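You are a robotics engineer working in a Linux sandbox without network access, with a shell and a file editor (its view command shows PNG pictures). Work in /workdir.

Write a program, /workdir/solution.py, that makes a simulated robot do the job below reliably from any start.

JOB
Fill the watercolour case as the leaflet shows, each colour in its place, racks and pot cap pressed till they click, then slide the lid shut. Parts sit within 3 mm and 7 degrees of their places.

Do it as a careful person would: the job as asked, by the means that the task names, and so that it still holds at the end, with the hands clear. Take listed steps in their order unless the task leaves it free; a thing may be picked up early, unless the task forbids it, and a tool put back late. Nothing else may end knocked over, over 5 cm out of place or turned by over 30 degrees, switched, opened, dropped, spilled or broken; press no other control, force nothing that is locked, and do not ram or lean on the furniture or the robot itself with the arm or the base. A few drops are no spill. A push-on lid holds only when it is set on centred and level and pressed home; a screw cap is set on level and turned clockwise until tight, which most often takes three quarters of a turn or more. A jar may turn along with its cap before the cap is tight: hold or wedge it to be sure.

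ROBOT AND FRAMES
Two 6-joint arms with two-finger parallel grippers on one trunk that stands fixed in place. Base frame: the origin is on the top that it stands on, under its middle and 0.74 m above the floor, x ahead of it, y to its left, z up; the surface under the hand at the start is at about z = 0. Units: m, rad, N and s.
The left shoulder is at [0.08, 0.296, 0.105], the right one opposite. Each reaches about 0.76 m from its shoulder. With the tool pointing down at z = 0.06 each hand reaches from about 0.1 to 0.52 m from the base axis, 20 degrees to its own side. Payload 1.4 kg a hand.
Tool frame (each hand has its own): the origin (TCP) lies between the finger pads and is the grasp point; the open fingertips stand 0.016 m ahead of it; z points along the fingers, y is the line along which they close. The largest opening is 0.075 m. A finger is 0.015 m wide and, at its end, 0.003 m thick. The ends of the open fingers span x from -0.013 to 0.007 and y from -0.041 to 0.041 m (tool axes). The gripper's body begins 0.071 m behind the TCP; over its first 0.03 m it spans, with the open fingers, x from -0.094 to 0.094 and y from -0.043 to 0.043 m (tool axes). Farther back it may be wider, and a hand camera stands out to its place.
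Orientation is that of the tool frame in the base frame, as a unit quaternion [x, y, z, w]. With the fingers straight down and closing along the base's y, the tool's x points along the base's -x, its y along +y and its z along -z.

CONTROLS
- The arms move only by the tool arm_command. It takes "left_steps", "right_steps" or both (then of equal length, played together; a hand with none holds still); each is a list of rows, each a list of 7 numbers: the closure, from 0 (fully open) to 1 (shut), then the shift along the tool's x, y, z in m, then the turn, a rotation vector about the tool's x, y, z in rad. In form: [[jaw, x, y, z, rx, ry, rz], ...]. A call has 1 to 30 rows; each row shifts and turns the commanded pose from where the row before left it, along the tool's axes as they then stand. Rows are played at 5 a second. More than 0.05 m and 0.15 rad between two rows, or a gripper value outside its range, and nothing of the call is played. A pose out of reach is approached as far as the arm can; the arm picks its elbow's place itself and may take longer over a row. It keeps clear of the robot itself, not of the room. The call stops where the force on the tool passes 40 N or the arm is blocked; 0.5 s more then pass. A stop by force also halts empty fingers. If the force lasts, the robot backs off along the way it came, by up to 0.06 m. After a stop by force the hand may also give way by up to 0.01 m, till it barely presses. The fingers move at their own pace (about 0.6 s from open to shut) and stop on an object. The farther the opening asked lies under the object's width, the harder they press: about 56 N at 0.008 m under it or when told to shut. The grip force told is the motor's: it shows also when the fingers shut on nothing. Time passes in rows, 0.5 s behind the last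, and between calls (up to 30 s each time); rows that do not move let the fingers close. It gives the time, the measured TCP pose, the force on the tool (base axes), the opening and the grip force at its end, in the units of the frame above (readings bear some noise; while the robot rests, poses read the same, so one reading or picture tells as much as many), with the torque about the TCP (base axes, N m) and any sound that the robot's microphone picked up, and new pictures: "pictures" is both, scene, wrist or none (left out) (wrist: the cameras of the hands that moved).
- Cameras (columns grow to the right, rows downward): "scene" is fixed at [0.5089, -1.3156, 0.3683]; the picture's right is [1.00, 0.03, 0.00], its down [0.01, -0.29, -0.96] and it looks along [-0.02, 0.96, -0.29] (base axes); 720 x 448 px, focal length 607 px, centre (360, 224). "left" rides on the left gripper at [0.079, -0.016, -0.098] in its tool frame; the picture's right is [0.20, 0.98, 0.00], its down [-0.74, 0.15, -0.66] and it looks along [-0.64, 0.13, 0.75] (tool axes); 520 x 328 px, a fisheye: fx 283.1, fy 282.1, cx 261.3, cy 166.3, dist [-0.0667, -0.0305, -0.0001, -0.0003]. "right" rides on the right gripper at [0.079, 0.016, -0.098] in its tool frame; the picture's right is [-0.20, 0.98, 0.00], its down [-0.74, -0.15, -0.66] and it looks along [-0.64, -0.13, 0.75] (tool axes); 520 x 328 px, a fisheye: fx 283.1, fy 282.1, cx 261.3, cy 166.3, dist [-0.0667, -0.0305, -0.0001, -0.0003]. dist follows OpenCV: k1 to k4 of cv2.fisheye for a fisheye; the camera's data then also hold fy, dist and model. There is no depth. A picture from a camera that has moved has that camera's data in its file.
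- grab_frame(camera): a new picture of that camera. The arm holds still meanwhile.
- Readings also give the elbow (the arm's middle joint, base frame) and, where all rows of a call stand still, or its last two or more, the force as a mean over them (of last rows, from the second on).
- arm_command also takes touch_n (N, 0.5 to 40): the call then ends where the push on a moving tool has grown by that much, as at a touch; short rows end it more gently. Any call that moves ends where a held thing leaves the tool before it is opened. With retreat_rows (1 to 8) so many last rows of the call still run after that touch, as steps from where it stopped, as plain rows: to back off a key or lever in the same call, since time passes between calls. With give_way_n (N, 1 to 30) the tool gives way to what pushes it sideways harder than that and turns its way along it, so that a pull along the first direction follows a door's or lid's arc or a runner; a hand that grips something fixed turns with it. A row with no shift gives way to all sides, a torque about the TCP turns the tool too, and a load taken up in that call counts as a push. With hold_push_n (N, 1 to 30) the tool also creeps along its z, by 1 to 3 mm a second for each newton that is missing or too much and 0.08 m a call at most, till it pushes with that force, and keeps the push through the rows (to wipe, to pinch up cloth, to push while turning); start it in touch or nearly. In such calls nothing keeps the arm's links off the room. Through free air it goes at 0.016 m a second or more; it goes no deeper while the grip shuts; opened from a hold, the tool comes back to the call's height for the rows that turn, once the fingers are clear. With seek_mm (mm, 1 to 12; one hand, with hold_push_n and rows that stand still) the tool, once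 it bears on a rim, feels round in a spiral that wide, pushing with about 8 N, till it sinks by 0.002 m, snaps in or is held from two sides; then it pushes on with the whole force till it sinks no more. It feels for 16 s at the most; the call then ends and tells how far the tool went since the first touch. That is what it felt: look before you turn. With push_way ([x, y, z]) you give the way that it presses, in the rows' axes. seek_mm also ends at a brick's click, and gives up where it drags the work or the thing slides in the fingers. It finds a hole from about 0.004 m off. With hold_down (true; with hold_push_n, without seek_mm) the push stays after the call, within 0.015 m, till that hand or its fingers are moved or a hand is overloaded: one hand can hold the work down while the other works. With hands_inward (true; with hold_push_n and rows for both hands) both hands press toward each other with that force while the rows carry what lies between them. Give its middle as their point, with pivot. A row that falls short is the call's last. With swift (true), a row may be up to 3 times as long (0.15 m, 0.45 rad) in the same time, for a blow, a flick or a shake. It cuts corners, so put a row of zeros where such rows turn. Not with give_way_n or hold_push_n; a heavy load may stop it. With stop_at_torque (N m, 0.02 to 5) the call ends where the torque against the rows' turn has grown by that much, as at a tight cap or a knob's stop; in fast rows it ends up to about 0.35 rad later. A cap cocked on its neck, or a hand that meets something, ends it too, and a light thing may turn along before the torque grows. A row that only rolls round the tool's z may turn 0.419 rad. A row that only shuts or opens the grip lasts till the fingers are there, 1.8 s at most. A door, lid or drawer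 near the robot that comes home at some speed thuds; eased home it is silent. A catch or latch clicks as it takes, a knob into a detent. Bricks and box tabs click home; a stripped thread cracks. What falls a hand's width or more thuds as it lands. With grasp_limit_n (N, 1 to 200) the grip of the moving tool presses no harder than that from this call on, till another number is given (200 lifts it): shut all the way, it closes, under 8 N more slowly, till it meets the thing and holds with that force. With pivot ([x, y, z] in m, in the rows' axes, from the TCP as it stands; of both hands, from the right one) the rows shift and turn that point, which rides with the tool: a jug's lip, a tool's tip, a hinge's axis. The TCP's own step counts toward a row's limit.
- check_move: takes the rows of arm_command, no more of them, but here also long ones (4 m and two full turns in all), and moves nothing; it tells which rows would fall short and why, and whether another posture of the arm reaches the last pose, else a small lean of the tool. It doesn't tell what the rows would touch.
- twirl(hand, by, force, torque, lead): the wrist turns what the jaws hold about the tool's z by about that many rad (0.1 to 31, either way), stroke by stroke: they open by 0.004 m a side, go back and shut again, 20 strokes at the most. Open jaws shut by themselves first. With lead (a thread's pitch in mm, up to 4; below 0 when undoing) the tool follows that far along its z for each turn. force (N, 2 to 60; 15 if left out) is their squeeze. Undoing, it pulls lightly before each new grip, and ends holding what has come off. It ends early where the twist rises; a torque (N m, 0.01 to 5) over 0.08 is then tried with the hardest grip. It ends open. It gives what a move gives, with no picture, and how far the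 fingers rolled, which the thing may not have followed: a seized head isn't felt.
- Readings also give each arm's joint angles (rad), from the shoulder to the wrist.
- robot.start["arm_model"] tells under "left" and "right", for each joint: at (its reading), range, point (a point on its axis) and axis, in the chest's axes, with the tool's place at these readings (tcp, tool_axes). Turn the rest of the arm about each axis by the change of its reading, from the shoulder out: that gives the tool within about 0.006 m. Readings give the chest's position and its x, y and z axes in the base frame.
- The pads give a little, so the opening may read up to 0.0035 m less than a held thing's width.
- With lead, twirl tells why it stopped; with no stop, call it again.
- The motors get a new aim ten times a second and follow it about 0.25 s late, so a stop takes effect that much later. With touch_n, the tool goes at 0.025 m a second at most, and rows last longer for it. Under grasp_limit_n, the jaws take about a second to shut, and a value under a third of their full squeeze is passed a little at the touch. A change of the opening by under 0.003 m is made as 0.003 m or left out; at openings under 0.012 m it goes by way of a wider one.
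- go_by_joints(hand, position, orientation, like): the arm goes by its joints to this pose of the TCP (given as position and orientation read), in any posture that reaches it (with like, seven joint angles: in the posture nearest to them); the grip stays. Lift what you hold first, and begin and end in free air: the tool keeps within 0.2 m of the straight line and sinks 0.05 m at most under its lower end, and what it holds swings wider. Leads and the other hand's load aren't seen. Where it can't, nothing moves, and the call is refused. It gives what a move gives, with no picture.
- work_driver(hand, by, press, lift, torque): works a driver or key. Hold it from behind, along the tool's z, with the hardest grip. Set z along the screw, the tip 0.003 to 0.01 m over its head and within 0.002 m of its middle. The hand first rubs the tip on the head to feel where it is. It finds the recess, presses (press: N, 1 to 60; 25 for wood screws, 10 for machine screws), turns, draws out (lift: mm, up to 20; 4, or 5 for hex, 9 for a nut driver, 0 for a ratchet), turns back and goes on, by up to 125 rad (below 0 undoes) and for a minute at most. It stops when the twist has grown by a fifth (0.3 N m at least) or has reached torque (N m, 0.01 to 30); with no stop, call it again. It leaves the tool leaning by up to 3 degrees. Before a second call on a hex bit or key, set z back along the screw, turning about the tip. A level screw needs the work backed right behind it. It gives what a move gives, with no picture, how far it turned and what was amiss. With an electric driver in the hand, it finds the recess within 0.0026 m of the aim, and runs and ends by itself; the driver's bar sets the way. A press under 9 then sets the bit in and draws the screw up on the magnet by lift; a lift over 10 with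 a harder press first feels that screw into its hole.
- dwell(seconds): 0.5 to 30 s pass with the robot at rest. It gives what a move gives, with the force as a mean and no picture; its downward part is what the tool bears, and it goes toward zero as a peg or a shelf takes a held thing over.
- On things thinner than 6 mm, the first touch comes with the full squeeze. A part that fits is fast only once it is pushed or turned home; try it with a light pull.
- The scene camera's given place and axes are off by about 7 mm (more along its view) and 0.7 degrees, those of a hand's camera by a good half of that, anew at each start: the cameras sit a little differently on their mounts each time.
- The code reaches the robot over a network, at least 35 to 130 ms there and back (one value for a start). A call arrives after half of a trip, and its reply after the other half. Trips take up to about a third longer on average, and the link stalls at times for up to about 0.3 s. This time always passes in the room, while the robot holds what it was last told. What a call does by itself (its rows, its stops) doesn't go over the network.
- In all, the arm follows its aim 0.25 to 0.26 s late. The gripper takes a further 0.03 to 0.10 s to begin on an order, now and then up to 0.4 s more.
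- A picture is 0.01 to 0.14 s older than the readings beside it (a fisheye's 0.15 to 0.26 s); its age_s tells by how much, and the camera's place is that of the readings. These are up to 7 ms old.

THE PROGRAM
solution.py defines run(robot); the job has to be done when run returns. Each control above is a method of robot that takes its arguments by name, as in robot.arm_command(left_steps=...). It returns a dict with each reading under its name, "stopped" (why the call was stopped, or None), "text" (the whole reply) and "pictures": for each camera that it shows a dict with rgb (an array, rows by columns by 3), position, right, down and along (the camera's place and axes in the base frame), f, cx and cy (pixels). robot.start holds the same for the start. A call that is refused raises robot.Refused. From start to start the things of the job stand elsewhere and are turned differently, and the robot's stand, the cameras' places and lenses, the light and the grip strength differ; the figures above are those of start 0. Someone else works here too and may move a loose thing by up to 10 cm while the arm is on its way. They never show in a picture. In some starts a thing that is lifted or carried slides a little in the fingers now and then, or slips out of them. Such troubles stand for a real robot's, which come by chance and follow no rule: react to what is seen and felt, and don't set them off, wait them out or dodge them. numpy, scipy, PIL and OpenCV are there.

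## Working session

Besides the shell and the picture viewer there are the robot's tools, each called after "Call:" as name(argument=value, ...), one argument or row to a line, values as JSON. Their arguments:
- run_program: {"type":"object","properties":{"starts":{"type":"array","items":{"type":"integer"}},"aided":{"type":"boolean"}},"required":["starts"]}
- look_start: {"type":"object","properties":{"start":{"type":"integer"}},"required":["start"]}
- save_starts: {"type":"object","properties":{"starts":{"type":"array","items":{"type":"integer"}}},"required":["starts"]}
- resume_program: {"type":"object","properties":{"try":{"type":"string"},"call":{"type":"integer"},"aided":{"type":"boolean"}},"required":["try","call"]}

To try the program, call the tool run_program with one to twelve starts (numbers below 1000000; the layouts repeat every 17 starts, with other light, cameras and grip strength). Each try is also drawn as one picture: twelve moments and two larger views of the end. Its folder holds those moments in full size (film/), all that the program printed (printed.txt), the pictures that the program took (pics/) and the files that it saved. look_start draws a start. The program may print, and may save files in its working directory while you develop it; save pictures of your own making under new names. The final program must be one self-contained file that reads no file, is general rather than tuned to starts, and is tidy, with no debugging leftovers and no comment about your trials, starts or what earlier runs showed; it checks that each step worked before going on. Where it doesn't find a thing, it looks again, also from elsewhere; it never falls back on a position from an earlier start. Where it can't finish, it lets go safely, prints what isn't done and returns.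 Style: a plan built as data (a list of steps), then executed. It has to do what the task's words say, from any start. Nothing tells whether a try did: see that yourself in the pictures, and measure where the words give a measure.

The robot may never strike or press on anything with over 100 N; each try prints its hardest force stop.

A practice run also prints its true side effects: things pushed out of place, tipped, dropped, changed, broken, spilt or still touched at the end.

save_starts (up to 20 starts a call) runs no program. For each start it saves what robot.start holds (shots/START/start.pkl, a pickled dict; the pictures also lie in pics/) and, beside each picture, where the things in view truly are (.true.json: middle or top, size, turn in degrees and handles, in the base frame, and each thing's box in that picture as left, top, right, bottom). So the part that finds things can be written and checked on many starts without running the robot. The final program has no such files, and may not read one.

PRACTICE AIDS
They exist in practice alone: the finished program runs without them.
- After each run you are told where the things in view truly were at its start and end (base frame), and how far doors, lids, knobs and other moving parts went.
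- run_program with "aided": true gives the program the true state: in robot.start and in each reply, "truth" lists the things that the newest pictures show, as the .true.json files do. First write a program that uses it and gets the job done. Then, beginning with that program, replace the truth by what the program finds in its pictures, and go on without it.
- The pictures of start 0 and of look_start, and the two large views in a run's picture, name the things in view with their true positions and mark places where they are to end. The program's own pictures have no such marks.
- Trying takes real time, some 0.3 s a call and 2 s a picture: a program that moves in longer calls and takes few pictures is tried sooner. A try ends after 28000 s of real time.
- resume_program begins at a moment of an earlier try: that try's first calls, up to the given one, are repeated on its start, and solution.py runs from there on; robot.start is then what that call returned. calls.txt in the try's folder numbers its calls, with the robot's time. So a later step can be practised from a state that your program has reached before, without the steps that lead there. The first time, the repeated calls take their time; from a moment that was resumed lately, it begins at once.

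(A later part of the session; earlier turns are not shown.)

Call:
run_program(
  starts=[240,241,242,243,244,245,246,247,248,249,250,251],
)

```text
start 240: the program ran to its end; ended at 2882 s after 1625 calls; force stops 0; side effects: none; picture: runs/081_start240/film.png
truly, at the start (base frame, m): watercolour case middle [0.264, -0.086, 0.026], turned -180.0 degrees; paint pan middle [0.278, 0.137, 0.013], turned 71.0 degrees; paint pan middle [0.41, 0.34, 0.013], turned -19.0 degrees; paint pan middle [0.219, 0.355, 0.013], turned -133.0 degrees; paint pan middle [0.425, 0.141, 0.013], turned 63.0 degrees; paint pan middle [0.193, 0.261, 0.013], turned -104.0 degrees; paint pan middle [0.356, 0.354, 0.013], turned 121.0 degrees; paint pan middle [0.269, 0.277, 0.013], turned 174.0 degrees; paint pan middle [0.476, 0.14, 0.013], turned -114.0 degrees; paint pan middle [0.345, 0.133, 0.013], turned 158.0 degrees; mixing well middle [0.195, -0.247, 0.013], turned 144.0 degrees; mixing well middle [0.253, -0.366, 0.015], turned -131.0 degrees; rinsing pot middle [0.164, -0.354, 0.012], turned -179.0 degrees; travel brush middle [0.307, -0.371, 0.018], turned -90.0 degrees; sliding lid middle [0.417, -0.37, 0.025], turned -90.0 degrees; pan rack middle [0.498, 0.283, 0.011], turned -51.0 degrees
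truly, at the end (base frame, m): watercolour case middle [0.374, -0.071, 0.026], turned 116.0 degrees; paint pan middle [0.391, -0.163, 0.021], turned -64.0 degrees; paint pan middle [0.38, -0.142, 0.021], turned 116.0 degrees; paint pan middle [0.37, -0.12, 0.021], turned 116.0 degrees; paint pan middle [0.359, -0.099, 0.021], turned 116.0 degrees; paint pan middle [0.348, -0.077, 0.021], turned 116.0 degrees; paint pan middle [0.438, -0.14, 0.021], turned 117.0 degrees; paint pan middle [0.427, -0.119, 0.021], turned 117.0 degrees; paint pan middle [0.416, -0.097, 0.021], turned 117.0 degrees; paint pan middle [0.405, -0.075, 0.021], turned 117.0 degrees; paint pan middle [0.395, -0.054, 0.021], turned 117.0 degrees; mixing well middle [0.372, 0.0, 0.021], turned 102.0 degrees; mixing well middle [0.355, 0.034, 0.021], turned -177.0 degrees; travel brush middle [0.393, -0.107, 0.031], turned 116.0 degrees; sliding lid middle [0.372, -0.068, 0.053], turned -64.0 degrees; pan rack middle [0.416, -0.097, 0.015], turned -63.0 degrees
black pan: the black pan is not to be seen in its seat
black pan: the black pan was not found
black pan: the black pan was not found
black pan: the black pan was not found
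black pan: the black pan was not found
The case is filled and shut.

start 241: the program ran to its end; ended at 1509 s after 807 calls; force stops 0; side effects: none; picture: runs/081_start241/film.png
truly, at the start (base frame, m): watercolour case middle [0.377, -0.387, 0.026], turned 80.0 degrees; paint pan middle [0.122, -0.066, 0.013], turned -157.0 degrees; paint pan middle [0.231, 0.055, 0.013], turned 62.0 degrees; paint pan middle [0.156, -0.324, 0.007], turned -60.0 degrees; paint pan middle [0.357, 0.009, 0.011], turned 31.0 degrees; paint pan middle [0.023, -0.109, 0.011], turned -95.0 degrees; paint pan middle [0.34, -0.156, 0.013], turned 108.0 degrees; paint pan middle [0.156, -0.245, 0.012], turned 139.0 degrees; paint pan middle [0.111, -0.003, 0.007], turned -48.0 degrees; paint pan middle [0.192, -0.273, 0.013], turned 91.0 degrees; paint pan middle [0.385, -0.114, 0.013], turned -3.0 degrees; mixing well middle [0.575, -0.668, 0.009], turned -138.0 degrees; mixing well middle [0.558, -0.551, 0.015], turned -45.0 degrees; rinsing pot middle [0.466, -0.706, 0.012], turned 101.0 degrees; travel brush middle [0.629, -0.543, 0.018], turned -45.0 degrees; sliding lid middle [0.773, -0.526, 0.023], turned -52.0 degrees
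truly, at the end (base frame, m): watercolour case middle [0.432, -0.677, 0.026], turned 135.0 degrees; paint pan middle [0.477, -0.76, 0.021], turned -45.0 degrees; paint pan middle [0.461, -0.743, 0.021], turned -45.0 degrees; paint pan middle [0.443, -0.725, 0.021], turned -45.0 degrees; paint pan middle [0.426, -0.708, 0.021], turned -45.0 degrees; paint pan middle [0.409, -0.691, 0.021], turned 135.0 degrees; paint pan middle [0.514, -0.723, 0.021], turned 135.0 degrees; paint pan middle [0.497, -0.705, 0.021], turned 135.0 degrees; paint pan middle [0.48, -0.688, 0.021], turned -46.0 degrees; paint pan middle [0.463, -0.671, 0.021], turned -46.0 degrees; paint pan middle [0.446, -0.654, 0.021], turned -46.0 degrees; mixing well middle [0.382, -0.583, 0.021], turned 178.0 degrees; mixing well middle [0.408, -0.61, 0.021], turned 117.0 degrees; rinsing pot middle [0.354, -0.637, 0.024], turned -129.0 degrees; travel brush middle [0.461, -0.706, 0.031], turned 134.0 degrees; sliding lid middle [0.43, -0.675, 0.053], turned -45.0 degrees
The case is filled and shut.

start 242: the program ran to its end; ended at 1536 s after 853 calls; force stops 0; side effects: none; picture: runs/081_start242/film.png
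truly, at the start (base frame, m): watercolour case middle [0.37, -0.366, 0.026], turned -62.0 degrees; paint pan middle [0.113, -0.042, 0.013], turned -13.0 degrees; paint pan middle [0.268, 0.104, 0.012], turned 152.0 degrees; paint pan middle [0.049, -0.103, 0.013], turned -104.0 degrees; paint pan middle [0.18, 0.004, 0.013], turned 41.0 degrees; paint pan middle [0.176, -0.262, 0.011], turned -175.0 degrees; paint pan middle [0.224, 0.066, 0.013], turned -121.0 degrees; paint pan middle [0.107, -0.115, 0.013], turned -57.0 degrees; paint pan middle [0.199, -0.103, 0.013], turned 35.0 degrees; paint pan middle [0.146, -0.071, 0.013], turned -72.0 degrees; paint pan middle [0.235, -0.134, 0.013], turned -174.0 degrees; mixing well middle [0.54, -0.551, 0.015], turned 135.0 degrees; mixing well middle [0.608, -0.612, 0.015], turned 54.0 degrees; rinsing pot middle [0.51, -0.763, 0.012], turned 55.0 degrees; travel brush middle [0.638, -0.549, 0.018], turned -44.0 degrees; sliding lid middle [0.715, -0.47, 0.025], turned -44.0 degrees
truly, at the end (base frame, m): watercolour case middle [0.42, -0.684, 0.026], turned 134.0 degrees; paint pan middle [0.464, -0.766, 0.021], turned 134.0 degrees; paint pan middle [0.447, -0.749, 0.021], turned -46.0 degrees; paint pan middle [0.43, -0.731, 0.021], turned 134.0 degrees; paint pan middle [0.413, -0.714, 0.021], turned 134.0 degrees; paint pan middle [0.396, -0.697, 0.021], turned -46.0 degrees; paint pan middle [0.501, -0.729, 0.021], turned -46.0 degrees; paint pan middle [0.484, -0.712, 0.021], turned -46.0 degrees; paint pan middle [0.468, -0.695, 0.021], turned 134.0 degrees; paint pan middle [0.451, -0.678, 0.021], turned -46.0 degrees; paint pan middle [0.434, -0.661, 0.021], turned -46.0 degrees; mixing well middle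 [0.397, -0.616, 0.021], turned -9.0 degrees; mixing well middle [0.37, -0.589, 0.021], turned -149.0 degrees; rinsing pot middle [0.342, -0.643, 0.024], turned -48.0 degrees; travel brush middle [0.438, -0.703, 0.025], turned 134.0 degrees; sliding lid middle [0.416, -0.682, 0.053], turned -46.0 degrees
orange pan: the pan is not where it was
The case is filled and shut.

start 243: the program ran to its end; ended at 2085 s after 1181 calls; force stops 0; side effects: none; picture: runs/081_start243/film.png
truly, at the start (base frame, m): watercolour case middle [0.364, -0.369, 0.026], turned 24.0 degrees; paint pan middle [0.146, -0.105, 0.013], turned 72.0 degrees; paint pan middle [0.327, -0.131, 0.013], turned -11.0 degrees; paint pan middle [0.204, -0.167, 0.013], turned -70.0 degrees; paint pan middle [0.134, -0.03, 0.013], turned -45.0 degrees; paint pan middle [0.148, -0.224, 0.012], turned 137.0 degrees; paint pan middle [0.284, -0.054, 0.013], turned 167.0 degrees; paint pan middle [0.1, -0.176, 0.012], turned 138.0 degrees; paint pan middle [0.17, -0.067, 0.013], turned -45.0 degrees; paint pan middle [0.147, -0.334, 0.007], turned 7.0 degrees; paint pan middle [0.398, -0.053, 0.013], turned -90.0 degrees; mixing well middle [0.504, -0.503, 0.015], turned -45.0 degrees; mixing well middle [0.66, -0.642, 0.015], turned 73.0 degrees; rinsing pot middle [0.538, -0.623, 0.016], turned 24.0 degrees; travel brush middle [0.621, -0.54, 0.018], turned -45.0 degrees; sliding lid middle [0.698, -0.462, 0.025], turned -45.0 degrees
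truly, at the end (base frame, m): watercolour case middle [0.435, -0.677, 0.026], turned 135.0 degrees; paint pan middle [0.48, -0.759, 0.021], turned 135.0 degrees; paint pan middle [0.463, -0.742, 0.021], turned 135.0 degrees; paint pan middle [0.446, -0.725, 0.021], turned -45.0 degrees; paint pan middle [0.429, -0.707, 0.021], turned 135.0 degrees; paint pan middle [0.412, -0.69, 0.021], turned -45.0 degrees; paint pan middle [0.517, -0.721, 0.021], turned -44.0 degrees; paint pan middle [0.5, -0.704, 0.021], turned -44.0 degrees; paint pan middle [0.483, -0.687, 0.021], turned -44.0 degrees; paint pan middle [0.466, -0.67, 0.021], turned 136.0 degrees; paint pan middle [0.448, -0.654, 0.021], turned -44.0 degrees; mixing well middle [0.41, -0.61, 0.021], turned 55.0 degrees; mixing well middle [0.383, -0.583, 0.021], turned 146.0 degrees; rinsing pot middle [0.356, -0.638, 0.024], turned 83.0 degrees; travel brush middle [0.463, -0.703, 0.031], turned 135.0 degrees; sliding lid middle [0.432, -0.675, 0.053], turned -45.0 degrees
purple pan: the pan is not where it was
teal pan: the pan is not where it was
teal pan: the teal pan was not found
outer well: the right arm was held up: stopped in row 15 (right hand): the held thing left the tool; the commanded pose is now the measured one
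The case is filled and shut.

start 244: the program ran to its end; ended at 2420 s after 1362 calls; force stops 0; side effects: none; picture: runs/081_start244/film.png
truly, at the start (base frame, m): watercolour case middle [0.45, -0.28, 0.026], turned -175.0 degrees; paint pan middle [0.131, -0.342, 0.007], turned -170.0 degrees; paint pan middle [0.197, 0.037, 0.013], turned -148.0 degrees; paint pan middle [0.269, -0.216, 0.013], turned -97.0 degrees; paint pan middle [0.124, -0.006, 0.013], turned -175.0 degrees; paint pan middle [0.028, -0.093, 0.012], turned -78.0 degrees; paint pan middle [0.414, -0.049, 0.013], turned -2.0 degrees; paint pan middle [0.187, -0.115, 0.013], turned -118.0 degrees; paint pan middle [0.374, 0.011, 0.007], turned -142.0 degrees; paint pan middle [0.121, -0.135, 0.013], turned 62.0 degrees; paint pan middle [0.302, -0.144, 0.013], turned 115.0 degrees; mixing well middle [0.408, -0.587, 0.009], turned 26.0 degrees; mixing well middle [0.591, -0.576, 0.015], turned -85.0 degrees; rinsing pot middle [0.523, -0.612, 0.016], turned 175.0 degrees; travel brush middle [0.621, -0.54, 0.018], turned -45.0 degrees; sliding lid middle [0.698, -0.462, 0.025], turned -45.0 degrees
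truly, at the end (base frame, m): watercolour case middle [0.418, -0.676, 0.026], turned 130.0 degrees; paint pan middle [0.457, -0.761, 0.021], turned 131.0 degrees; paint pan middle [0.441, -0.743, 0.021], turned 131.0 degrees; paint pan middle [0.426, -0.725, 0.021], turned 131.0 degrees; paint pan middle [0.41, -0.707, 0.021], turned -49.0 degrees; paint pan middle [0.394, -0.689, 0.021], turned 131.0 degrees; paint pan middle [0.496, -0.728, 0.021], turned -50.0 degrees; paint pan middle [0.481, -0.71, 0.021], turned 130.0 degrees; paint pan middle [0.465, -0.691, 0.021], turned 130.0 degrees; paint pan middle [0.45, -0.673, 0.021], turned -50.0 degrees; paint pan middle [0.434, -0.655, 0.021], turned -50.0 degrees; mixing well middle [0.399, -0.607, 0.021], turned 160.0 degrees; mixing well middle [0.374, -0.578, 0.021], turned -97.0 degrees; rinsing pot middle [0.342, -0.63, 0.024], turned -66.0 degrees; travel brush middle [0.445, -0.707, 0.031], turned 130.0 degrees; sliding lid middle [0.416, -0.673, 0.053], turned -50.0 degrees
pot cap: the cap is not where it was
pot cap: the cap is not where it was
pot cap: the cap is not where it was
pot cap: the cap is not where it was
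pot cap: the cap is not where it was
pot cap: the cap is not where it was
pot cap: the cap is not where it was
pot cap: the cap is not where it was
The case is filled and shut.

start 245: the program ran to its end; ended at 1810 s after 991 calls; force stops 0; side effects: none; picture: runs/081_start245/film.png
truly, at the start (base frame, m): watercolour case middle [0.316, -0.227, 0.026], turned -113.0 degrees; paint pan middle [0.232, 0.203, 0.013], turned -27.0 degrees; paint pan middle [0.286, -0.01, 0.013], turned 93.0 degrees; paint pan middle [0.172, -0.015, 0.013], turned -32.0 degrees; paint pan middle [0.469, 0.126, 0.011], turned -54.0 degrees; paint pan middle [0.168, 0.176, 0.013], turned 179.0 degrees; paint pan middle [0.407, 0.177, 0.013], turned 117.0 degrees; paint pan middle [0.161, 0.135, 0.013], turned -96.0 degrees; paint pan middle [0.292, 0.145, 0.013], turned 29.0 degrees; paint pan middle [0.093, 0.0, 0.007], turned 17.0 degrees; paint pan middle [0.348, -0.036, 0.013], turned 176.0 degrees; mixing well middle [0.04, -0.422, 0.009], turned -58.0 degrees; mixing well middle [0.204, -0.523, 0.015], turned 150.0 degrees; rinsing pot middle [0.206, -0.592, 0.018], turned -12.0 degrees; travel brush middle [0.257, -0.521, 0.018], turned -90.0 degrees; sliding lid middle [0.409, -0.597, 0.025], turned 114.0 degrees
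truly, at the end (base frame, m): watercolour case middle [0.277, -0.216, 0.026], turned 111.0 degrees; paint pan middle [0.286, -0.31, 0.021], turned 111.0 degrees; paint pan middle [0.277, -0.288, 0.021], turned -69.0 degrees; paint pan middle [0.268, -0.265, 0.021], turned 111.0 degrees; paint pan middle [0.259, -0.243, 0.021], turned 111.0 degrees; paint pan middle [0.25, -0.22, 0.021], turned -69.0 degrees; paint pan middle [0.334, -0.292, 0.021], turned -69.0 degrees; paint pan middle [0.325, -0.269, 0.021], turned 111.0 degrees; paint pan middle [0.316, -0.247, 0.021], turned -69.0 degrees; paint pan middle [0.308, -0.224, 0.021], turned -69.0 degrees; paint pan middle [0.299, -0.202, 0.021], turned 111.0 degrees; mixing well middle [0.269, -0.11, 0.021], turned -132.0 degrees; mixing well middle [0.282, -0.146, 0.021], turned 79.0 degrees; travel brush middle [0.292, -0.255, 0.031], turned 111.0 degrees; sliding lid middle [0.457, 0.302, 0.011], turned 0.0 degrees; pan rack middle [0.317, -0.246, 0.015], turned 111.0 degrees
lid: the lid would not enter its grooves
lid: the left arm was held up: it leant on something
lid: the left arm was held up: it leant on something
lid: the left arm was held up: it leant on something
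lid: the left arm was held up: it leant on something
lid: the left arm was held up: it leant on something
lid: the left arm was held up: it leant on something
lid: the left arm was held up: it leant on something
lid: the left arm was held up: it leant on something
lid: the left arm was held up: it leant on something
lid: the left arm was held up: it leant on something
lid: the left arm was held up: it leant on something
Not done: lid, shut the lid, put the board back, take the hands away

start 246: the program ran to its end; ended at 1314 s after 726 calls; force stops 0; side effects: none; picture: runs/081_start246/film.png
truly, at the start (base frame, m): watercolour case middle [0.341, 0.202, 0.026], turned 165.0 degrees; paint pan middle [0.298, 0.562, 0.013], turned 44.0 degrees; paint pan middle [0.521, 0.568, 0.007], turned 28.0 degrees; paint pan middle [0.231, 0.463, 0.013], turned 75.0 degrees; paint pan middle [0.363, 0.639, 0.011], turned -58.0 degrees; paint pan middle [0.221, 0.671, 0.007], turned -108.0 degrees; paint pan middle [0.336, 0.45, 0.013], turned -53.0 degrees; paint pan middle [0.074, 0.55, 0.007], turned -89.0 degrees; paint pan middle [0.382, 0.398, 0.013], turned -12.0 degrees; paint pan middle [0.132, 0.563, 0.007], turned -124.0 degrees; paint pan middle [0.479, 0.595, 0.013], turned 70.0 degrees; mixing well middle [0.091, -0.041, 0.009], turned -148.0 degrees; mixing well middle [0.161, -0.082, 0.009], turned -87.0 degrees; rinsing pot middle [0.247, -0.164, 0.018], turned -155.0 degrees; travel brush middle [0.307, -0.071, 0.018], turned -90.0 degrees; sliding lid middle [0.417, -0.07, 0.025], turned -90.0 degrees
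truly, at the end (base frame, m): watercolour case middle [0.213, 0.233, 0.026], turned -98.0 degrees; paint pan middle [0.252, 0.319, 0.021], turned 82.0 degrees; paint pan middle [0.248, 0.295, 0.021], turned 82.0 degrees; paint pan middle [0.245, 0.271, 0.021], turned 82.0 degrees; paint pan middle [0.241, 0.247, 0.021], turned -98.0 degrees; paint pan middle [0.238, 0.223, 0.021], turned -98.0 degrees; paint pan middle [0.201, 0.326, 0.021], turned 82.0 degrees; paint pan middle [0.197, 0.302, 0.021], turned -98.0 degrees; paint pan middle [0.193, 0.278, 0.021], turned 82.0 degrees; paint pan middle [0.19, 0.255, 0.021], turned -98.0 degrees; paint pan middle [0.186, 0.23, 0.021], turned 82.0 degrees; mixing well middle [0.169, 0.136, 0.021], turned 7.0 degrees; mixing well middle [0.174, 0.173, 0.021], turned 6.0 degrees; travel brush middle [0.219, 0.274, 0.031], turned -98.0 degrees; sliding lid middle [0.212, 0.229, 0.053], turned -98.0 degrees; pan rack middle [0.193, 0.278, 0.015], turned 82.0 degrees
yellow pan: the pan is not where it was
The case is filled and shut.

start 247: the program ran to its end; ended at 1241 s after 715 calls; force stops 0; side effects: none; picture: runs/081_start247/film.png
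truly, at the start (base frame, m): watercolour case middle [0.352, 0.247, 0.026], turned 31.0 degrees; paint pan middle [0.197, 0.564, 0.012], turned -104.0 degrees; paint pan middle [0.349, 0.553, 0.013], turned 13.0 degrees; paint pan middle [0.203, 0.408, 0.013], turned 91.0 degrees; paint pan middle [0.376, 0.617, 0.013], turned -70.0 degrees; paint pan middle [0.272, 0.468, 0.013], turned -49.0 degrees; paint pan middle [0.508, 0.417, 0.013], turned -50.0 degrees; paint pan middle [0.204, 0.655, 0.013], turned -19.0 degrees; paint pan middle [0.453, 0.657, 0.013], turned -177.0 degrees; paint pan middle [0.132, 0.432, 0.007], turned -85.0 degrees; paint pan middle [0.407, 0.492, 0.013], turned -74.0 degrees; mixing well middle [0.254, -0.013, 0.015], turned 78.0 degrees; mixing well middle [0.117, -0.051, 0.009], turned 151.0 degrees; rinsing pot middle [0.131, -0.177, 0.012], turned 52.0 degrees; travel brush middle [0.307, -0.071, 0.018], turned -90.0 degrees; sliding lid middle [0.433, -0.031, 0.025], turned 89.0 degrees
truly, at the end (base frame, m): watercolour case middle [0.278, 0.209, 0.026], turned 84.0 degrees; paint pan middle [0.243, 0.122, 0.021], turned -96.0 degrees; paint pan middle [0.246, 0.146, 0.021], turned 84.0 degrees; paint pan middle [0.248, 0.17, 0.021], turned 84.0 degrees; paint pan middle [0.251, 0.194, 0.021], turned -96.0 degrees; paint pan middle [0.253, 0.217, 0.021], turned 84.0 degrees; paint pan middle [0.294, 0.117, 0.021], turned -96.0 degrees; paint pan middle [0.297, 0.14, 0.021], turned 84.0 degrees; paint pan middle [0.3, 0.164, 0.021], turned -96.0 degrees; paint pan middle [0.303, 0.188, 0.021], turned -96.0 degrees; paint pan middle [0.305, 0.212, 0.021], turned -96.0 degrees; mixing well middle [0.315, 0.269, 0.021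], turned -143.0 degrees; travel brush middle [0.275, 0.168, 0.031], turned 84.0 degrees; sliding lid middle [0.278, 0.212, 0.053], turned 84.0 degrees; pan rack middle [0.3, 0.164, 0.015], turned -96.0 degrees; pan rack middle [0.248, 0.17, 0.015], turned 84.0 degrees
brown pan: the left arm was held up: stopped in row 6 (left hand): the held thing left the tool; the commanded pose is now the measured one
pot: the left arm fell short
The case is filled and shut.

start 248: the program ran to its end; ended at 1782 s after 991 calls; force stops 0; side effects: none; picture: runs/081_start248/film.png
truly, at the start (base frame, m): watercolour case middle [0.374, -0.371, 0.026], turned 59.0 degrees; paint pan middle [0.121, -0.162, 0.013], turned -10.0 degrees; paint pan middle [0.382, -0.049, 0.013], turned 47.0 degrees; paint pan middle [0.105, -0.076, 0.013], turned 2.0 degrees; paint pan middle [0.338, -0.013, 0.013], turned -78.0 degrees; paint pan middle [0.204, -0.104, 0.013], turned 56.0 degrees; paint pan middle [0.139, -0.224, 0.011], turned -62.0 degrees; paint pan middle [0.159, -0.019, 0.013], turned -50.0 degrees; paint pan middle [0.125, -0.348, 0.007], turned 108.0 degrees; paint pan middle [0.281, -0.177, 0.013], turned -45.0 degrees; mixing well middle [0.51, -0.483, 0.015], turned -118.0 degrees; mixing well middle [0.554, -0.593, 0.015], turned -63.0 degrees; rinsing pot middle [0.601, -0.754, 0.012], turned -72.0 degrees; travel brush middle [0.609, -0.521, 0.018], turned -46.0 degrees; sliding lid middle [0.778, -0.49, 0.023], turned 102.0 degrees; pan rack middle [0.241, 0.087, 0.011], turned -22.0 degrees
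truly, at the end (base frame, m): watercolour case middle [0.42, -0.683, 0.026], turned 131.0 degrees; paint pan middle [0.459, -0.768, 0.021], turned 131.0 degrees; paint pan middle [0.443, -0.75, 0.021], turned 131.0 degrees; paint pan middle [0.427, -0.732, 0.021], turned 131.0 degrees; paint pan middle [0.412, -0.714, 0.021], turned -49.0 degrees; paint pan middle [0.396, -0.695, 0.021], turned 131.0 degrees; paint pan middle [0.499, -0.734, 0.021], turned 132.0 degrees; paint pan middle [0.483, -0.716, 0.021], turned -48.0 degrees; paint pan middle [0.466, -0.697, 0.021], turned 132.0 degrees; paint pan middle [0.451, -0.679, 0.021], turned -48.0 degrees; paint pan middle [0.435, -0.661, 0.021], turned 132.0 degrees; mixing well middle [0.4, -0.614, 0.021], turned 165.0 degrees; mixing well middle [0.375, -0.586, 0.021], turned 100.0 degrees; rinsing pot middle [0.344, -0.639, 0.024], turned 157.0 degrees; travel brush middle [0.447, -0.714, 0.031], turned 131.0 degrees; sliding lid middle [0.418, -0.68, 0.053], turned 131.0 degrees
green pan: the pan is not where it was
black pan: the pan is not where it was
pot: the pot is not where it was
pot cap: the cap is not where it was
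The case is filled and shut.

start 249: the program ran to its end; ended at 1280 s after 699 calls; force stops 0; side effects: none; picture: runs/081_start249/film.png
truly, at the start (base frame, m): watercolour case middle [0.297, 0.238, 0.026], turned -159.0 degrees; paint pan middle [0.238, 0.6, 0.013], turned 21.0 degrees; paint pan middle [0.341, 0.647, 0.013], turned 125.0 degrees; paint pan middle [0.286, 0.443, 0.013], turned 32.0 degrees; paint pan middle [0.401, 0.656, 0.013], turned -132.0 degrees; paint pan middle [0.208, 0.653, 0.013], turned 57.0 degrees; paint pan middle [0.411, 0.429, 0.013], turned 127.0 degrees; paint pan middle [0.186, 0.43, 0.01], turned 179.0 degrees; paint pan middle [0.492, 0.426, 0.013], turned -130.0 degrees; paint pan middle [0.291, 0.63, 0.013], turned 2.0 degrees; paint pan middle [0.347, 0.438, 0.013], turned -116.0 degrees; mixing well middle [0.06, -0.094, 0.009], turned -170.0 degrees; mixing well middle [0.249, -0.214, 0.012], turned -23.0 degrees; rinsing pot middle [0.306, -0.185, 0.018], turned -1.0 degrees; travel brush middle [0.307, -0.071, 0.018], turned -90.0 degrees; sliding lid middle [0.417, -0.079, 0.025], turned 93.0 degrees
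truly, at the end (base frame, m): watercolour case middle [0.39, 0.248, 0.026], turned -123.0 degrees; paint pan middle [0.46, 0.309, 0.021], turned 57.0 degrees; paint pan middle [0.447, 0.289, 0.021], turned 57.0 degrees; paint pan middle [0.434, 0.269, 0.021], turned 57.0 degrees; paint pan middle [0.421, 0.248, 0.021], turned -123.0 degrees; paint pan middle [0.408, 0.228, 0.021], turned 57.0 degrees; paint pan middle [0.416, 0.337, 0.021], turned -123.0 degrees; paint pan middle [0.403, 0.317, 0.021], turned -123.0 degrees; paint pan middle [0.39, 0.297, 0.021], turned -123.0 degrees; paint pan middle [0.377, 0.277, 0.021], turned 57.0 degrees; paint pan middle [0.364, 0.257, 0.021], turned -123.0 degrees; mixing well middle [0.329, 0.21, 0.021], turned 34.0 degrees; mixing well middle [0.309, 0.178, 0.021], turned 93.0 degrees; travel brush middle [0.411, 0.282, 0.031], turned -123.0 degrees; sliding lid middle [0.387, 0.245, 0.053], turned 57.0 degrees; pan rack middle [0.391, 0.297, 0.015], turned 57.0 degrees
The case is filled and shut.

start 250: the program ran to its end; ended at 4966 s after 2981 calls; force stops 0; side effects: none; picture: runs/081_start250/film.png
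truly, at the start (base frame, m): watercolour case middle [0.333, -0.402, 0.026], turned 131.0 degrees; paint pan middle [0.382, 0.007, 0.01], turned -100.0 degrees; paint pan middle [0.252, -0.066, 0.013], turned -24.0 degrees; paint pan middle [0.144, -0.183, 0.013], turned -29.0 degrees; paint pan middle [0.325, -0.051, 0.013], turned 118.0 degrees; paint pan middle [0.106, -0.137, 0.013], turned -161.0 degrees; paint pan middle [0.219, 0.014, 0.013], turned -7.0 degrees; paint pan middle [0.117, -0.03, 0.013], turned -113.0 degrees; paint pan middle [0.281, -0.177, 0.013], turned -45.0 degrees; mixing well middle [0.482, -0.511, 0.015], turned 104.0 degrees; mixing well middle [0.549, -0.582, 0.015], turned 134.0 degrees; rinsing pot middle [0.627, -0.711, 0.016], turned -155.0 degrees; travel brush middle [0.621, -0.54, 0.018], turned -45.0 degrees; sliding lid middle [0.714, -0.455, 0.025], turned -35.0 degrees; pan rack middle [0.258, 0.053, 0.011], turned 141.0 degrees; pan rack middle [0.379, -0.121, 0.011], turned 177.0 degrees
truly, at the end (base frame, m): watercolour case middle [0.347, -0.418, 0.026], turned 126.0 degrees; paint pan middle [0.38, -0.506, 0.021], turned -54.0 degrees; paint pan middle [0.365, -0.487, 0.021], turned 126.0 degrees; paint pan middle [0.35, -0.467, 0.021], turned -54.0 degrees; paint pan middle [0.336, -0.447, 0.021], turned -54.0 degrees; paint pan middle [0.322, -0.428, 0.021], turned 126.0 degrees; paint pan middle [0.421, -0.475, 0.021], turned -54.0 degrees; paint pan middle [0.41, -0.459, 0.025], turned 127.0 degrees; paint pan middle [0.391, -0.434, 0.024], turned -53.0 degrees; paint pan middle [0.378, -0.417, 0.021], turned 126.0 degrees; paint pan middle [0.365, -0.398, 0.021], turned 126.0 degrees; mixing well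 middle [0.333, -0.348, 0.021], turned 65.0 degrees; mixing well middle [0.311, -0.318, 0.021], turned 126.0 degrees; rinsing pot middle [0.277, -0.366, 0.024], turned 171.0 degrees; travel brush middle [0.621, -0.539, 0.018], turned -45.0 degrees; sliding lid middle [0.714, -0.455, 0.025], turned -35.0 degrees
orange pan: the orange pan would not go in
red pan: the pan is not where it was
purple pan: the pan is not where it was
black pan: the black pan would not go in
outer well: the right arm was held up: stopped in row 9 (right hand): the held thing left the tool; the commanded pose is now the measured one
pot: the pot slipped out of the fingers
pot: the right arm was held up: stopped in row 28 (right hand): the held thing left the tool; the commanded pose is now the measured one
pot: the pot is not where it was
pot: the pot was not found
pot: the pot was not found
pot: the pot is not where it was
click the pot cap: there was no click
click the pot cap: there was no click
click the pot cap: there was no click
click the pot cap: there was no click
click the pot cap: there was no click
click the pot cap: there was no click
click the pot cap: there was no click
click the pot cap: there was no click
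click the pot cap: there was no click
click the pot cap: there was no click
click the pot cap: there was no click
click the pot cap: there was no click
Not done: click the pot cap, brush, lid, shut the lid, put the board back, take the hands away

start 251: the program ran to its end; ended at 1271 s after 691 calls; force stops 0; side effects: none; picture: runs/081_start251/film.png
truly, at the start (base frame, m): watercolour case middle [0.206, 0.1, 0.026], turned -155.0 degrees; paint pan middle [0.243, 0.46, 0.013], turned 23.0 degrees; paint pan middle [0.385, 0.415, 0.013], turned -30.0 degrees; paint pan middle [0.125, 0.418, 0.007], turned 81.0 degrees; paint pan middle [0.446, 0.555, 0.013], turned 92.0 degrees; paint pan middle [0.214, 0.525, 0.013], turned 110.0 degrees; paint pan middle [0.48, 0.281, 0.01], turned -87.0 degrees; paint pan middle [0.29, 0.327, 0.013], turned -131.0 degrees; paint pan middle [0.409, 0.334, 0.013], turned 169.0 degrees; paint pan middle [0.264, 0.53, 0.013], turned 117.0 degrees; paint pan middle [0.531, 0.522, 0.01], turned 10.0 degrees; mixing well middle [0.099, -0.06, 0.009], turned 167.0 degrees; mixing well middle [0.207, -0.115, 0.015], turned -117.0 degrees; rinsing pot middle [0.284, -0.314, 0.015], turned 120.0 degrees; travel brush middle [0.307, -0.171, 0.018], turned -90.0 degrees; sliding lid middle [0.456, -0.224, 0.024], turned 93.0 degrees
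truly, at the end (base frame, m): watercolour case middle [0.37, 0.136, 0.026], turned -126.0 degrees; paint pan middle [0.444, 0.194, 0.021], turned 53.0 degrees; paint pan middle [0.43, 0.174, 0.021], turned 54.0 degrees; paint pan middle [0.416, 0.155, 0.021], turned -127.0 degrees; paint pan middle [0.401, 0.135, 0.021], turned 54.0 degrees; paint pan middle [0.387, 0.116, 0.021], turned 54.0 degrees; paint pan middle [0.402, 0.224, 0.021], turned 53.0 degrees; paint pan middle [0.388, 0.205, 0.021], turned -126.0 degrees; paint pan middle [0.374, 0.186, 0.021], turned -126.0 degrees; paint pan middle [0.36, 0.166, 0.021], turned 54.0 degrees; paint pan middle [0.345, 0.147, 0.021], turned 54.0 degrees; mixing well middle [0.307, 0.102, 0.021], turned -112.0 degrees; mixing well middle [0.285, 0.071, 0.021], turned -111.0 degrees; rinsing pot middle [0.343, 0.052, 0.024], turned -68.0 degrees; travel brush middle [0.394, 0.17, 0.031], turned -126.0 degrees; sliding lid middle [0.367, 0.134, 0.053], turned 54.0 degrees
teal pan: the pan is not where it was
The case is filled and shut.
```

```bash
cd /workdir && ls runs/081_start242/ runs/081_start242/film; ls runs/081_start242/pics | grep png | tail -40 | tr '\n' ' '; tail -5 runs/081_start242/calls.txt; cat runs/081_start242/printed.txt
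```

```text
runs/081_start242/:
calls.txt
film
film.png
pics
printed.txt
solution.py

runs/081_start242/film:
00_0s.png
01_52s.png
02_95s.png
03_163s.png
04_240s.png
05_384s.png
06_531s.png
07_772s.png
08_906s.png
09_1124s.png
10_1314s.png
11_1536s.png
741_right.png 745_right.png 756_right.png 759_right.png 766_right.png 769_right.png 776_right.png 779_right.png 787_right.png 790_right.png 793_right.png 796_right.png 799_right.png 802_right.png 805_right.png 808_right.png 811_right.png 814_right.png 816_right.png 821_right.png 828_right.png 832_right.png 834_right.png 839_right.png 841_right.png 859_right.png 862_right.png 865_right.png 867_right.png 876_right.png 879_right.png 887_right.png 890_right.png 893_right.png 896_right.png 899_right.png 902_right.png 905_right.png 908_right.png 911_right.png 849 1526.2 s go_by_joints
850 1528.9 s arm_command
851 1529.0 s grab_frame
852 1529.8 s go_by_joints
853 1535.5 s arm_command
orange pan: the pan is not where it was
The case is filled and shut.
```

View /workdir/runs/081_start242/film.png

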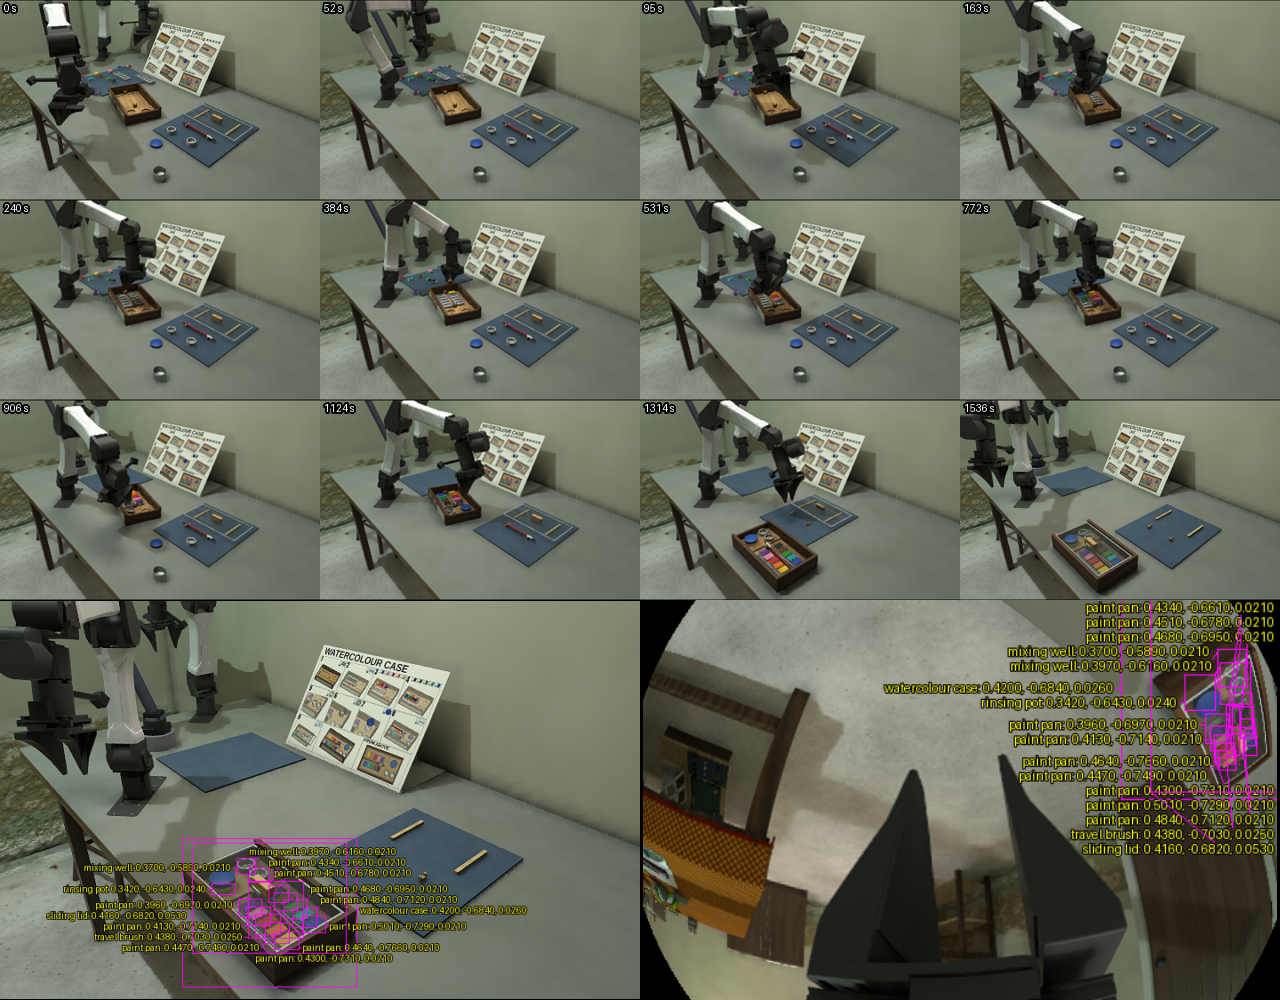

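```bash
cd /workdir && cat > sh.py <<'E'
# sh.py RUN from to [cols] [scale] [every]: contact sheet of a run's own pictures
import sys,glob,os,cv2,numpy as np
r,a,b=sys.argv[1],int(sys.argv[2]),int(sys.argv[3]); c=int(sys.argv[4]) if len(sys.argv)>4 else 4; s=float(sys.argv[5]) if len(sys.argv)>5 else .7; ev=int(sys.argv[6]) if len(sys.argv)>6 else 1
d=sorted(glob.glob('/workdir/runs/%s*'%r))[0]
ps=sorted((int(os.path.basename(p).split('_')[0]),p) for p in glob.glob(d+'/pics/*.png') if 'scene' not in p)
ps=[(n,p) for n,p in ps if a<=n<=b][::ev]; ims=[]
for n,p in ps:
    im=cv2.resize((255*(cv2.imread(p)/255.)**.8).astype(np.uint8),None,fx=s,fy=s,interpolation=cv2.INTER_AREA if s<1 else cv2.INTER_CUBIC); cv2.putText(im,str(n),(4,16),0,.55,(0,255,255),2); ims.append(im)
ims+=[0*ims[0]]*(-len(ims)%c)
cv2.imwrite('/workdir/pics/a.png',np.vstack([np.hstack(ims[k:k+c]) for k in range(0,len(ims),c)])); print([n for n,_ in ps])
E
python3 sh.py 081_start242 700 780 4 0.75
```

```text
[703, 711, 718, 721, 730, 732, 738, 741, 745, 756, 759, 766, 769, 776, 779]
```

View /workdir/pics/a.png

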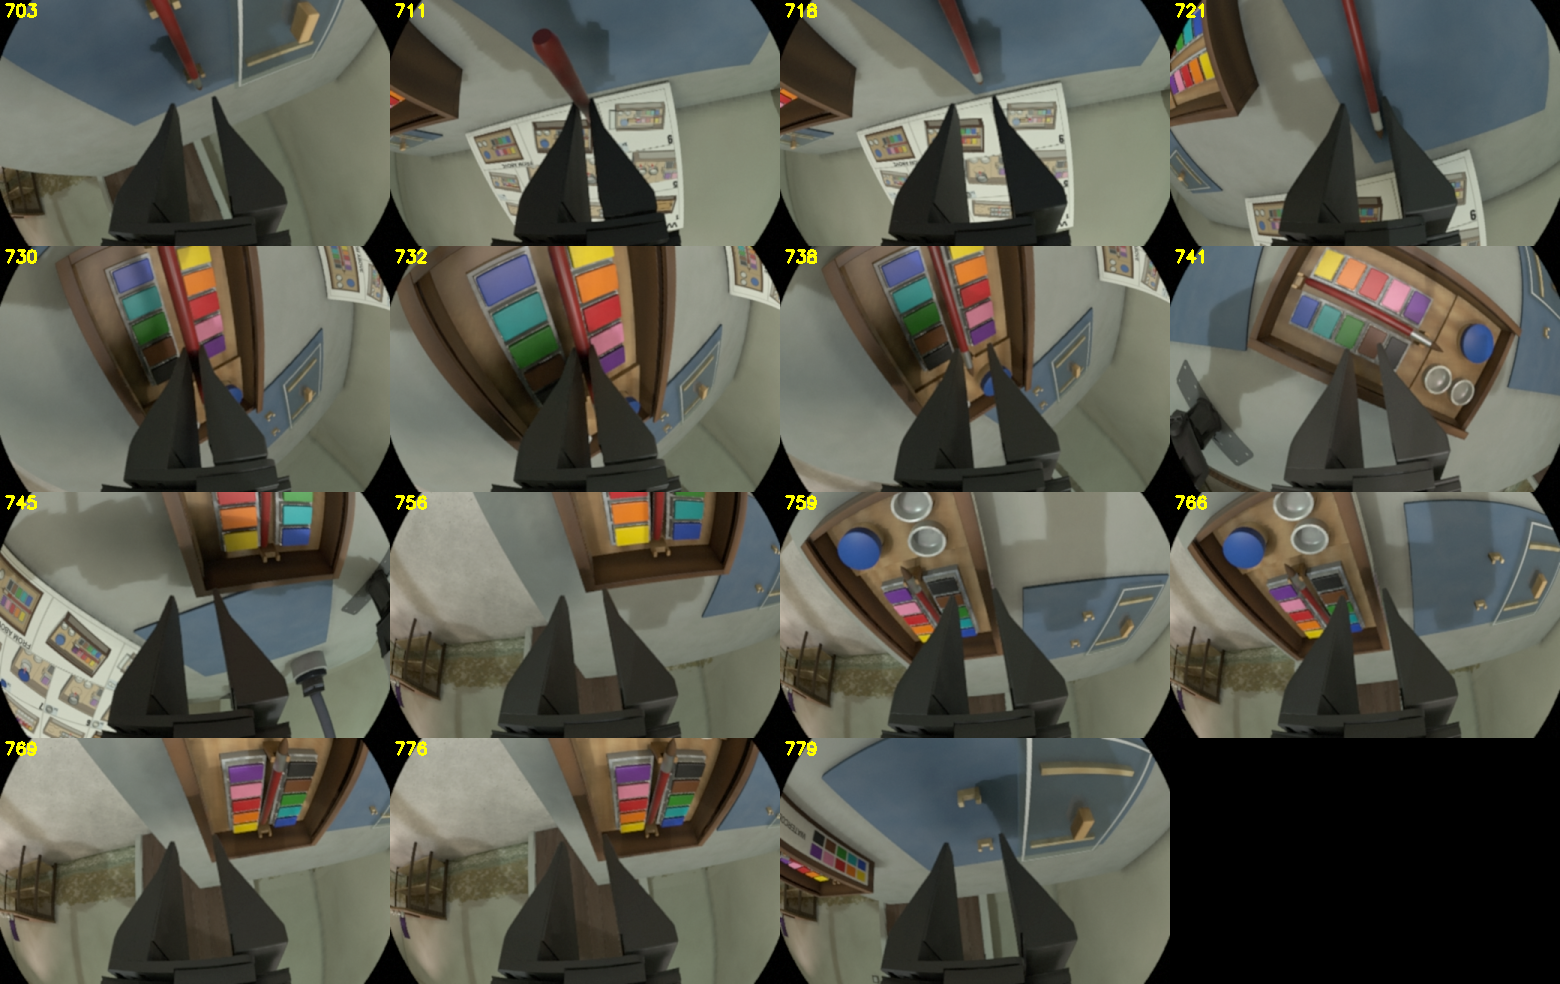

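```bash
cd /workdir && grep -n "BRUSH" src/b_vision.py src/f_parts.py | cut -c1-200; grep -n "def brush_wire" -A22 src/b_vision.py; grep -n "^def fit" -B2 -A62 src/b_vision.py; grep -n "def paint_at" -A12 src/*.py
```

```text
src/b_vision.py:296:BRUSH_RADIUS, BRUSH_BUTT, BRUSH_NECK, BRUSH_FERRULE, BRUSH_TIP = 4.0, -78, 41, 64.5, 79
src/b_vision.py:301:    side = BRUSH_RADIUS * unit(np.cross(eye, (1, 0, 0)))
src/b_vision.py:302:    top = BRUSH_RADIUS * unit(eye * (0, 1, 1))
src/b_vision.py:303:    butt, neck, end, tip = np.outer([BRUSH_BUTT + BRUSH_RADIUS, BRUSH_NECK, BRUSH_FERRULE, BRUSH_TIP - 3], (1, 0, 0))
src/b_vision.py:304:    away = BRUSH_RADIUS * unit(np.cross(eye - MM * butt, side))
src/f_parts.py:85:BRUSH_KIND = Kind("brush", 1, brush_wire, [((-80, -4.5, -4.5), (80, 4.5, 4.5))], rot_x(ALL_ROUND), (), (35, 1, 3), 7.5)
src/f_parts.py:92:LOOK_ALIKES = ((LID_KIND,), (RACK_KIND,), (BRUSH_KIND,), (CAP_KIND,), (WELL_KIND, POT_KIND), (PAN_KIND,))
src/f_parts.py:138:    if kind is not BRUSH_KIND and apply(inv(T), view.eye)[2] < MM * kind.patch[2] + 0.2 * norm(view.eye - T[:3, 3]):
299:def brush_wire(eye, up=UP):
300-    """The outline of the handle, ferrule and hair; the origin lies on the axis, x runs to the tip."""
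301-    side = BRUSH_RADIUS * unit(np.cross(eye, (1, 0, 0)))
302-    top = BRUSH_RADIUS * unit(eye * (0, 1, 1))
303-    butt, neck, end, tip = np.outer([BRUSH_BUTT + BRUSH_RADIUS, BRUSH_NECK, BRUSH_FERRULE, BRUSH_TIP - 3], (1, 0, 0))
304-    away = BRUSH_RADIUS * unit(np.cross(eye - MM * butt, side))
305-    return np.vstack([edge(butt - side, neck - side, PAINTED), edge(neck + side, butt + side, PAINTED),
306-                      edge(neck + top - 0.5 * side, neck + top + 0.5 * side, PAINTED, 0.7),
307-                      edge(butt + away + 0.25 * side, butt + away - 0.25 * side, PAINTED, 0.6),
308-                      edge(neck - side, end - side), edge(end + side, neck + side),
309-                      edge(end - side, tip - 0.2 * side, ANY, 2.5), edge(tip + 0.2 * side, end + side, ANY, 2.5)])
310-
311-
312-LID, LID_BAND, HANDLE = (123.5, 68.5, 3.6), (119.3, 61.2), (21.4, 7, 21)
313-
314-
315-def lid_wire(eye, up=UP):
316-    """The clear lid shows by its handle and a white band, which from afar is a mere line."""
317-    band = [loop(rectangle(*LID_BAND, LID[2]), LINE)]
318-    if norm(eye) < 0.22:
319-        band = [loop(rectangle(*np.add(LID_BAND, 1.65 * side), LID[2])[::side], BRIGHT) for side in (1, -1)]
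320-    return np.vstack(band + [loop(rectangle(*HANDLE), ANY, 2)])
321-
396-
397-
398:def fit(view, wire_of, T, spread, reaches=(8, 5, 3, 2), paint=None, blocked=None, hidden=None, start=None):
399-    """The pose near T at which a wire lies on the picture's edges.
400-
401-    spread holds the doubt in T as six deviations or as a covariance, both for a nudge.
402-    """
403-    blocked = view.blocked if blocked is None else blocked
404-    prior = np.diag(1 / np.square(spread)) if np.ndim(spread) == 1 else np.linalg.inv(spread)
405-    now = T if start is None else start
406-    for reach in np.repeat(reaches, 2):
407-        wire = wire_of(apply(inv(now), view.eye), now[2, :3])
408-        points = apply(now, wire[:, :3])
409-        pixels = view.project(points)
410-        shown = view.sees(pixels, blocked)
411-        if hidden is not None:
412-            shown &= ~hidden(points, view.eye)
413-        if shown.sum() < 6:
414-            return Fit(now, 0.0, 0, np.zeros((6, 6)))
415-        wire, points, pixels = wire[shown], points[shown], pixels[shown]
416-        slopes = np.stack([view.project(points + 1e-5 * e) - pixels for e in np.eye(3)], 2) / 1e-5
417-        tangents = unit(np.einsum("nij,nj->ni", slopes, wire[:, 3:6] @ now[:3, :3].T))
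418-        normals = tangents[:, ::-1] * (1, -1)
419-        across = np.einsum("ni,nij->nj", normals, slopes)
420-        J = np.c_[across, np.cross(points - now[:3, 3], across)]
421-        offsets, strengths = edge_strength(view, pixels, normals, wire[:, 6], reach + 1, blocked, paint)
422-        step, rows, moved = np.zeros(6), np.arange(len(J)), between(T, now)
423-        for _ in range(5):
424-            misses = offsets - (J @ step)[:, None]
425-            weights = strengths * np.exp(-0.5 * (misses / (reach / 2.5)) ** 2)
426-            best = weights.argmax(1)
427-            weight = weights[rows, best] / (0.3 + 0.1 * reach) ** 2
428-            info = J.T @ (J * weight[:, None])
429-            step = np.linalg.solve(info + prior, J.T @ (weight * offsets[rows, best]) - prior @ moved)
430-        now = nudge(now, step)
431-    return Fit(now, float(weights[rows, best].mean()), len(J), info)
432-
433-
src/f_parts.py:134:def paint_at(view, kind, T):
src/f_parts.py-135-    """The tone of a part's paint if it lies at T, or None where that doesn't show."""
src/f_parts.py-136-    if kind.patch is None:
src/f_parts.py-137-        return None
src/f_parts.py-138-    if kind is not BRUSH_KIND and apply(inv(T), view.eye)[2] < MM * kind.patch[2] + 0.2 * norm(view.eye - T[:3, 3]):
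src/f_parts.py-139-        return None
src/f_parts.py-140-    x, y = combinations(np.linspace(-1, 1, 5), np.linspace(-1, 1, 5))
src/f_parts.py-141-    pixels = view.project(apply(T, MM * np.c_[x, y, 1 + 0 * x] * kind.patch))
src/f_parts.py-142-    shown = view.sees(pixels)
src/f_parts.py-143-    return np.median(sample(view.tone, pixels[shown]), 0) if shown.sum() > 5 else None
src/f_parts.py-144-
src/f_parts.py-145-
src/f_parts.py-146-def summits(plan, least):
```

```bash
cd /workdir && ./build.sh dev.py x20.py >/dev/null; cat > t185.py <<'E'
from dl import *
import glob,os,re
np.set_printoptions(precision=1,suppress=True,linewidth=200)
for d in sorted(glob.glob('runs/07[169]_start*')):
    r=os.path.basename(d)
    N=open(d+'/notes.txt').read().split('\n')
    lays=[l for l in N if ' lay ' in l]
    if not lays: continue
    c=int(lays[-1].split()[0]); L=pickle.load(open(d+'/log.pkl','rb'))
    v=[e for e in L['views'] if e['call']>c][0]
    T=[T for k,T,_ in v['parts'] if k=='brush'][0]
    off=between(shift(-.0413,0,.031),inv(v['case'])@T)
    sits=[l for l in N if 'SITS brush' in l]
    print(r[:3],r[-3:],len(lays),re.findall(r'\[.*?\]',lays[-1])[0],'release',mm(off),[re.findall(r'\[.*?\]',s)[:2] for s in sits][-1])
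E
python3 t185.py
```

```text
Traceback (most recent call last):
  File "/workdir/t185.py", line 14, in <module>
    print(r[:3],r[-3:],len(lays),re.findall(r'\[.*?\]',lays[-1])[0],'release',mm(off),[re.findall(r'\[.*?\]',s)[:2] for s in sits][-1])
                                                                                      ~~~~~~~~~~~~~~~~~~~~~~~~~~~~~~~~~~~~~~~~~~~~^^^^
IndexError: list index out of range
```

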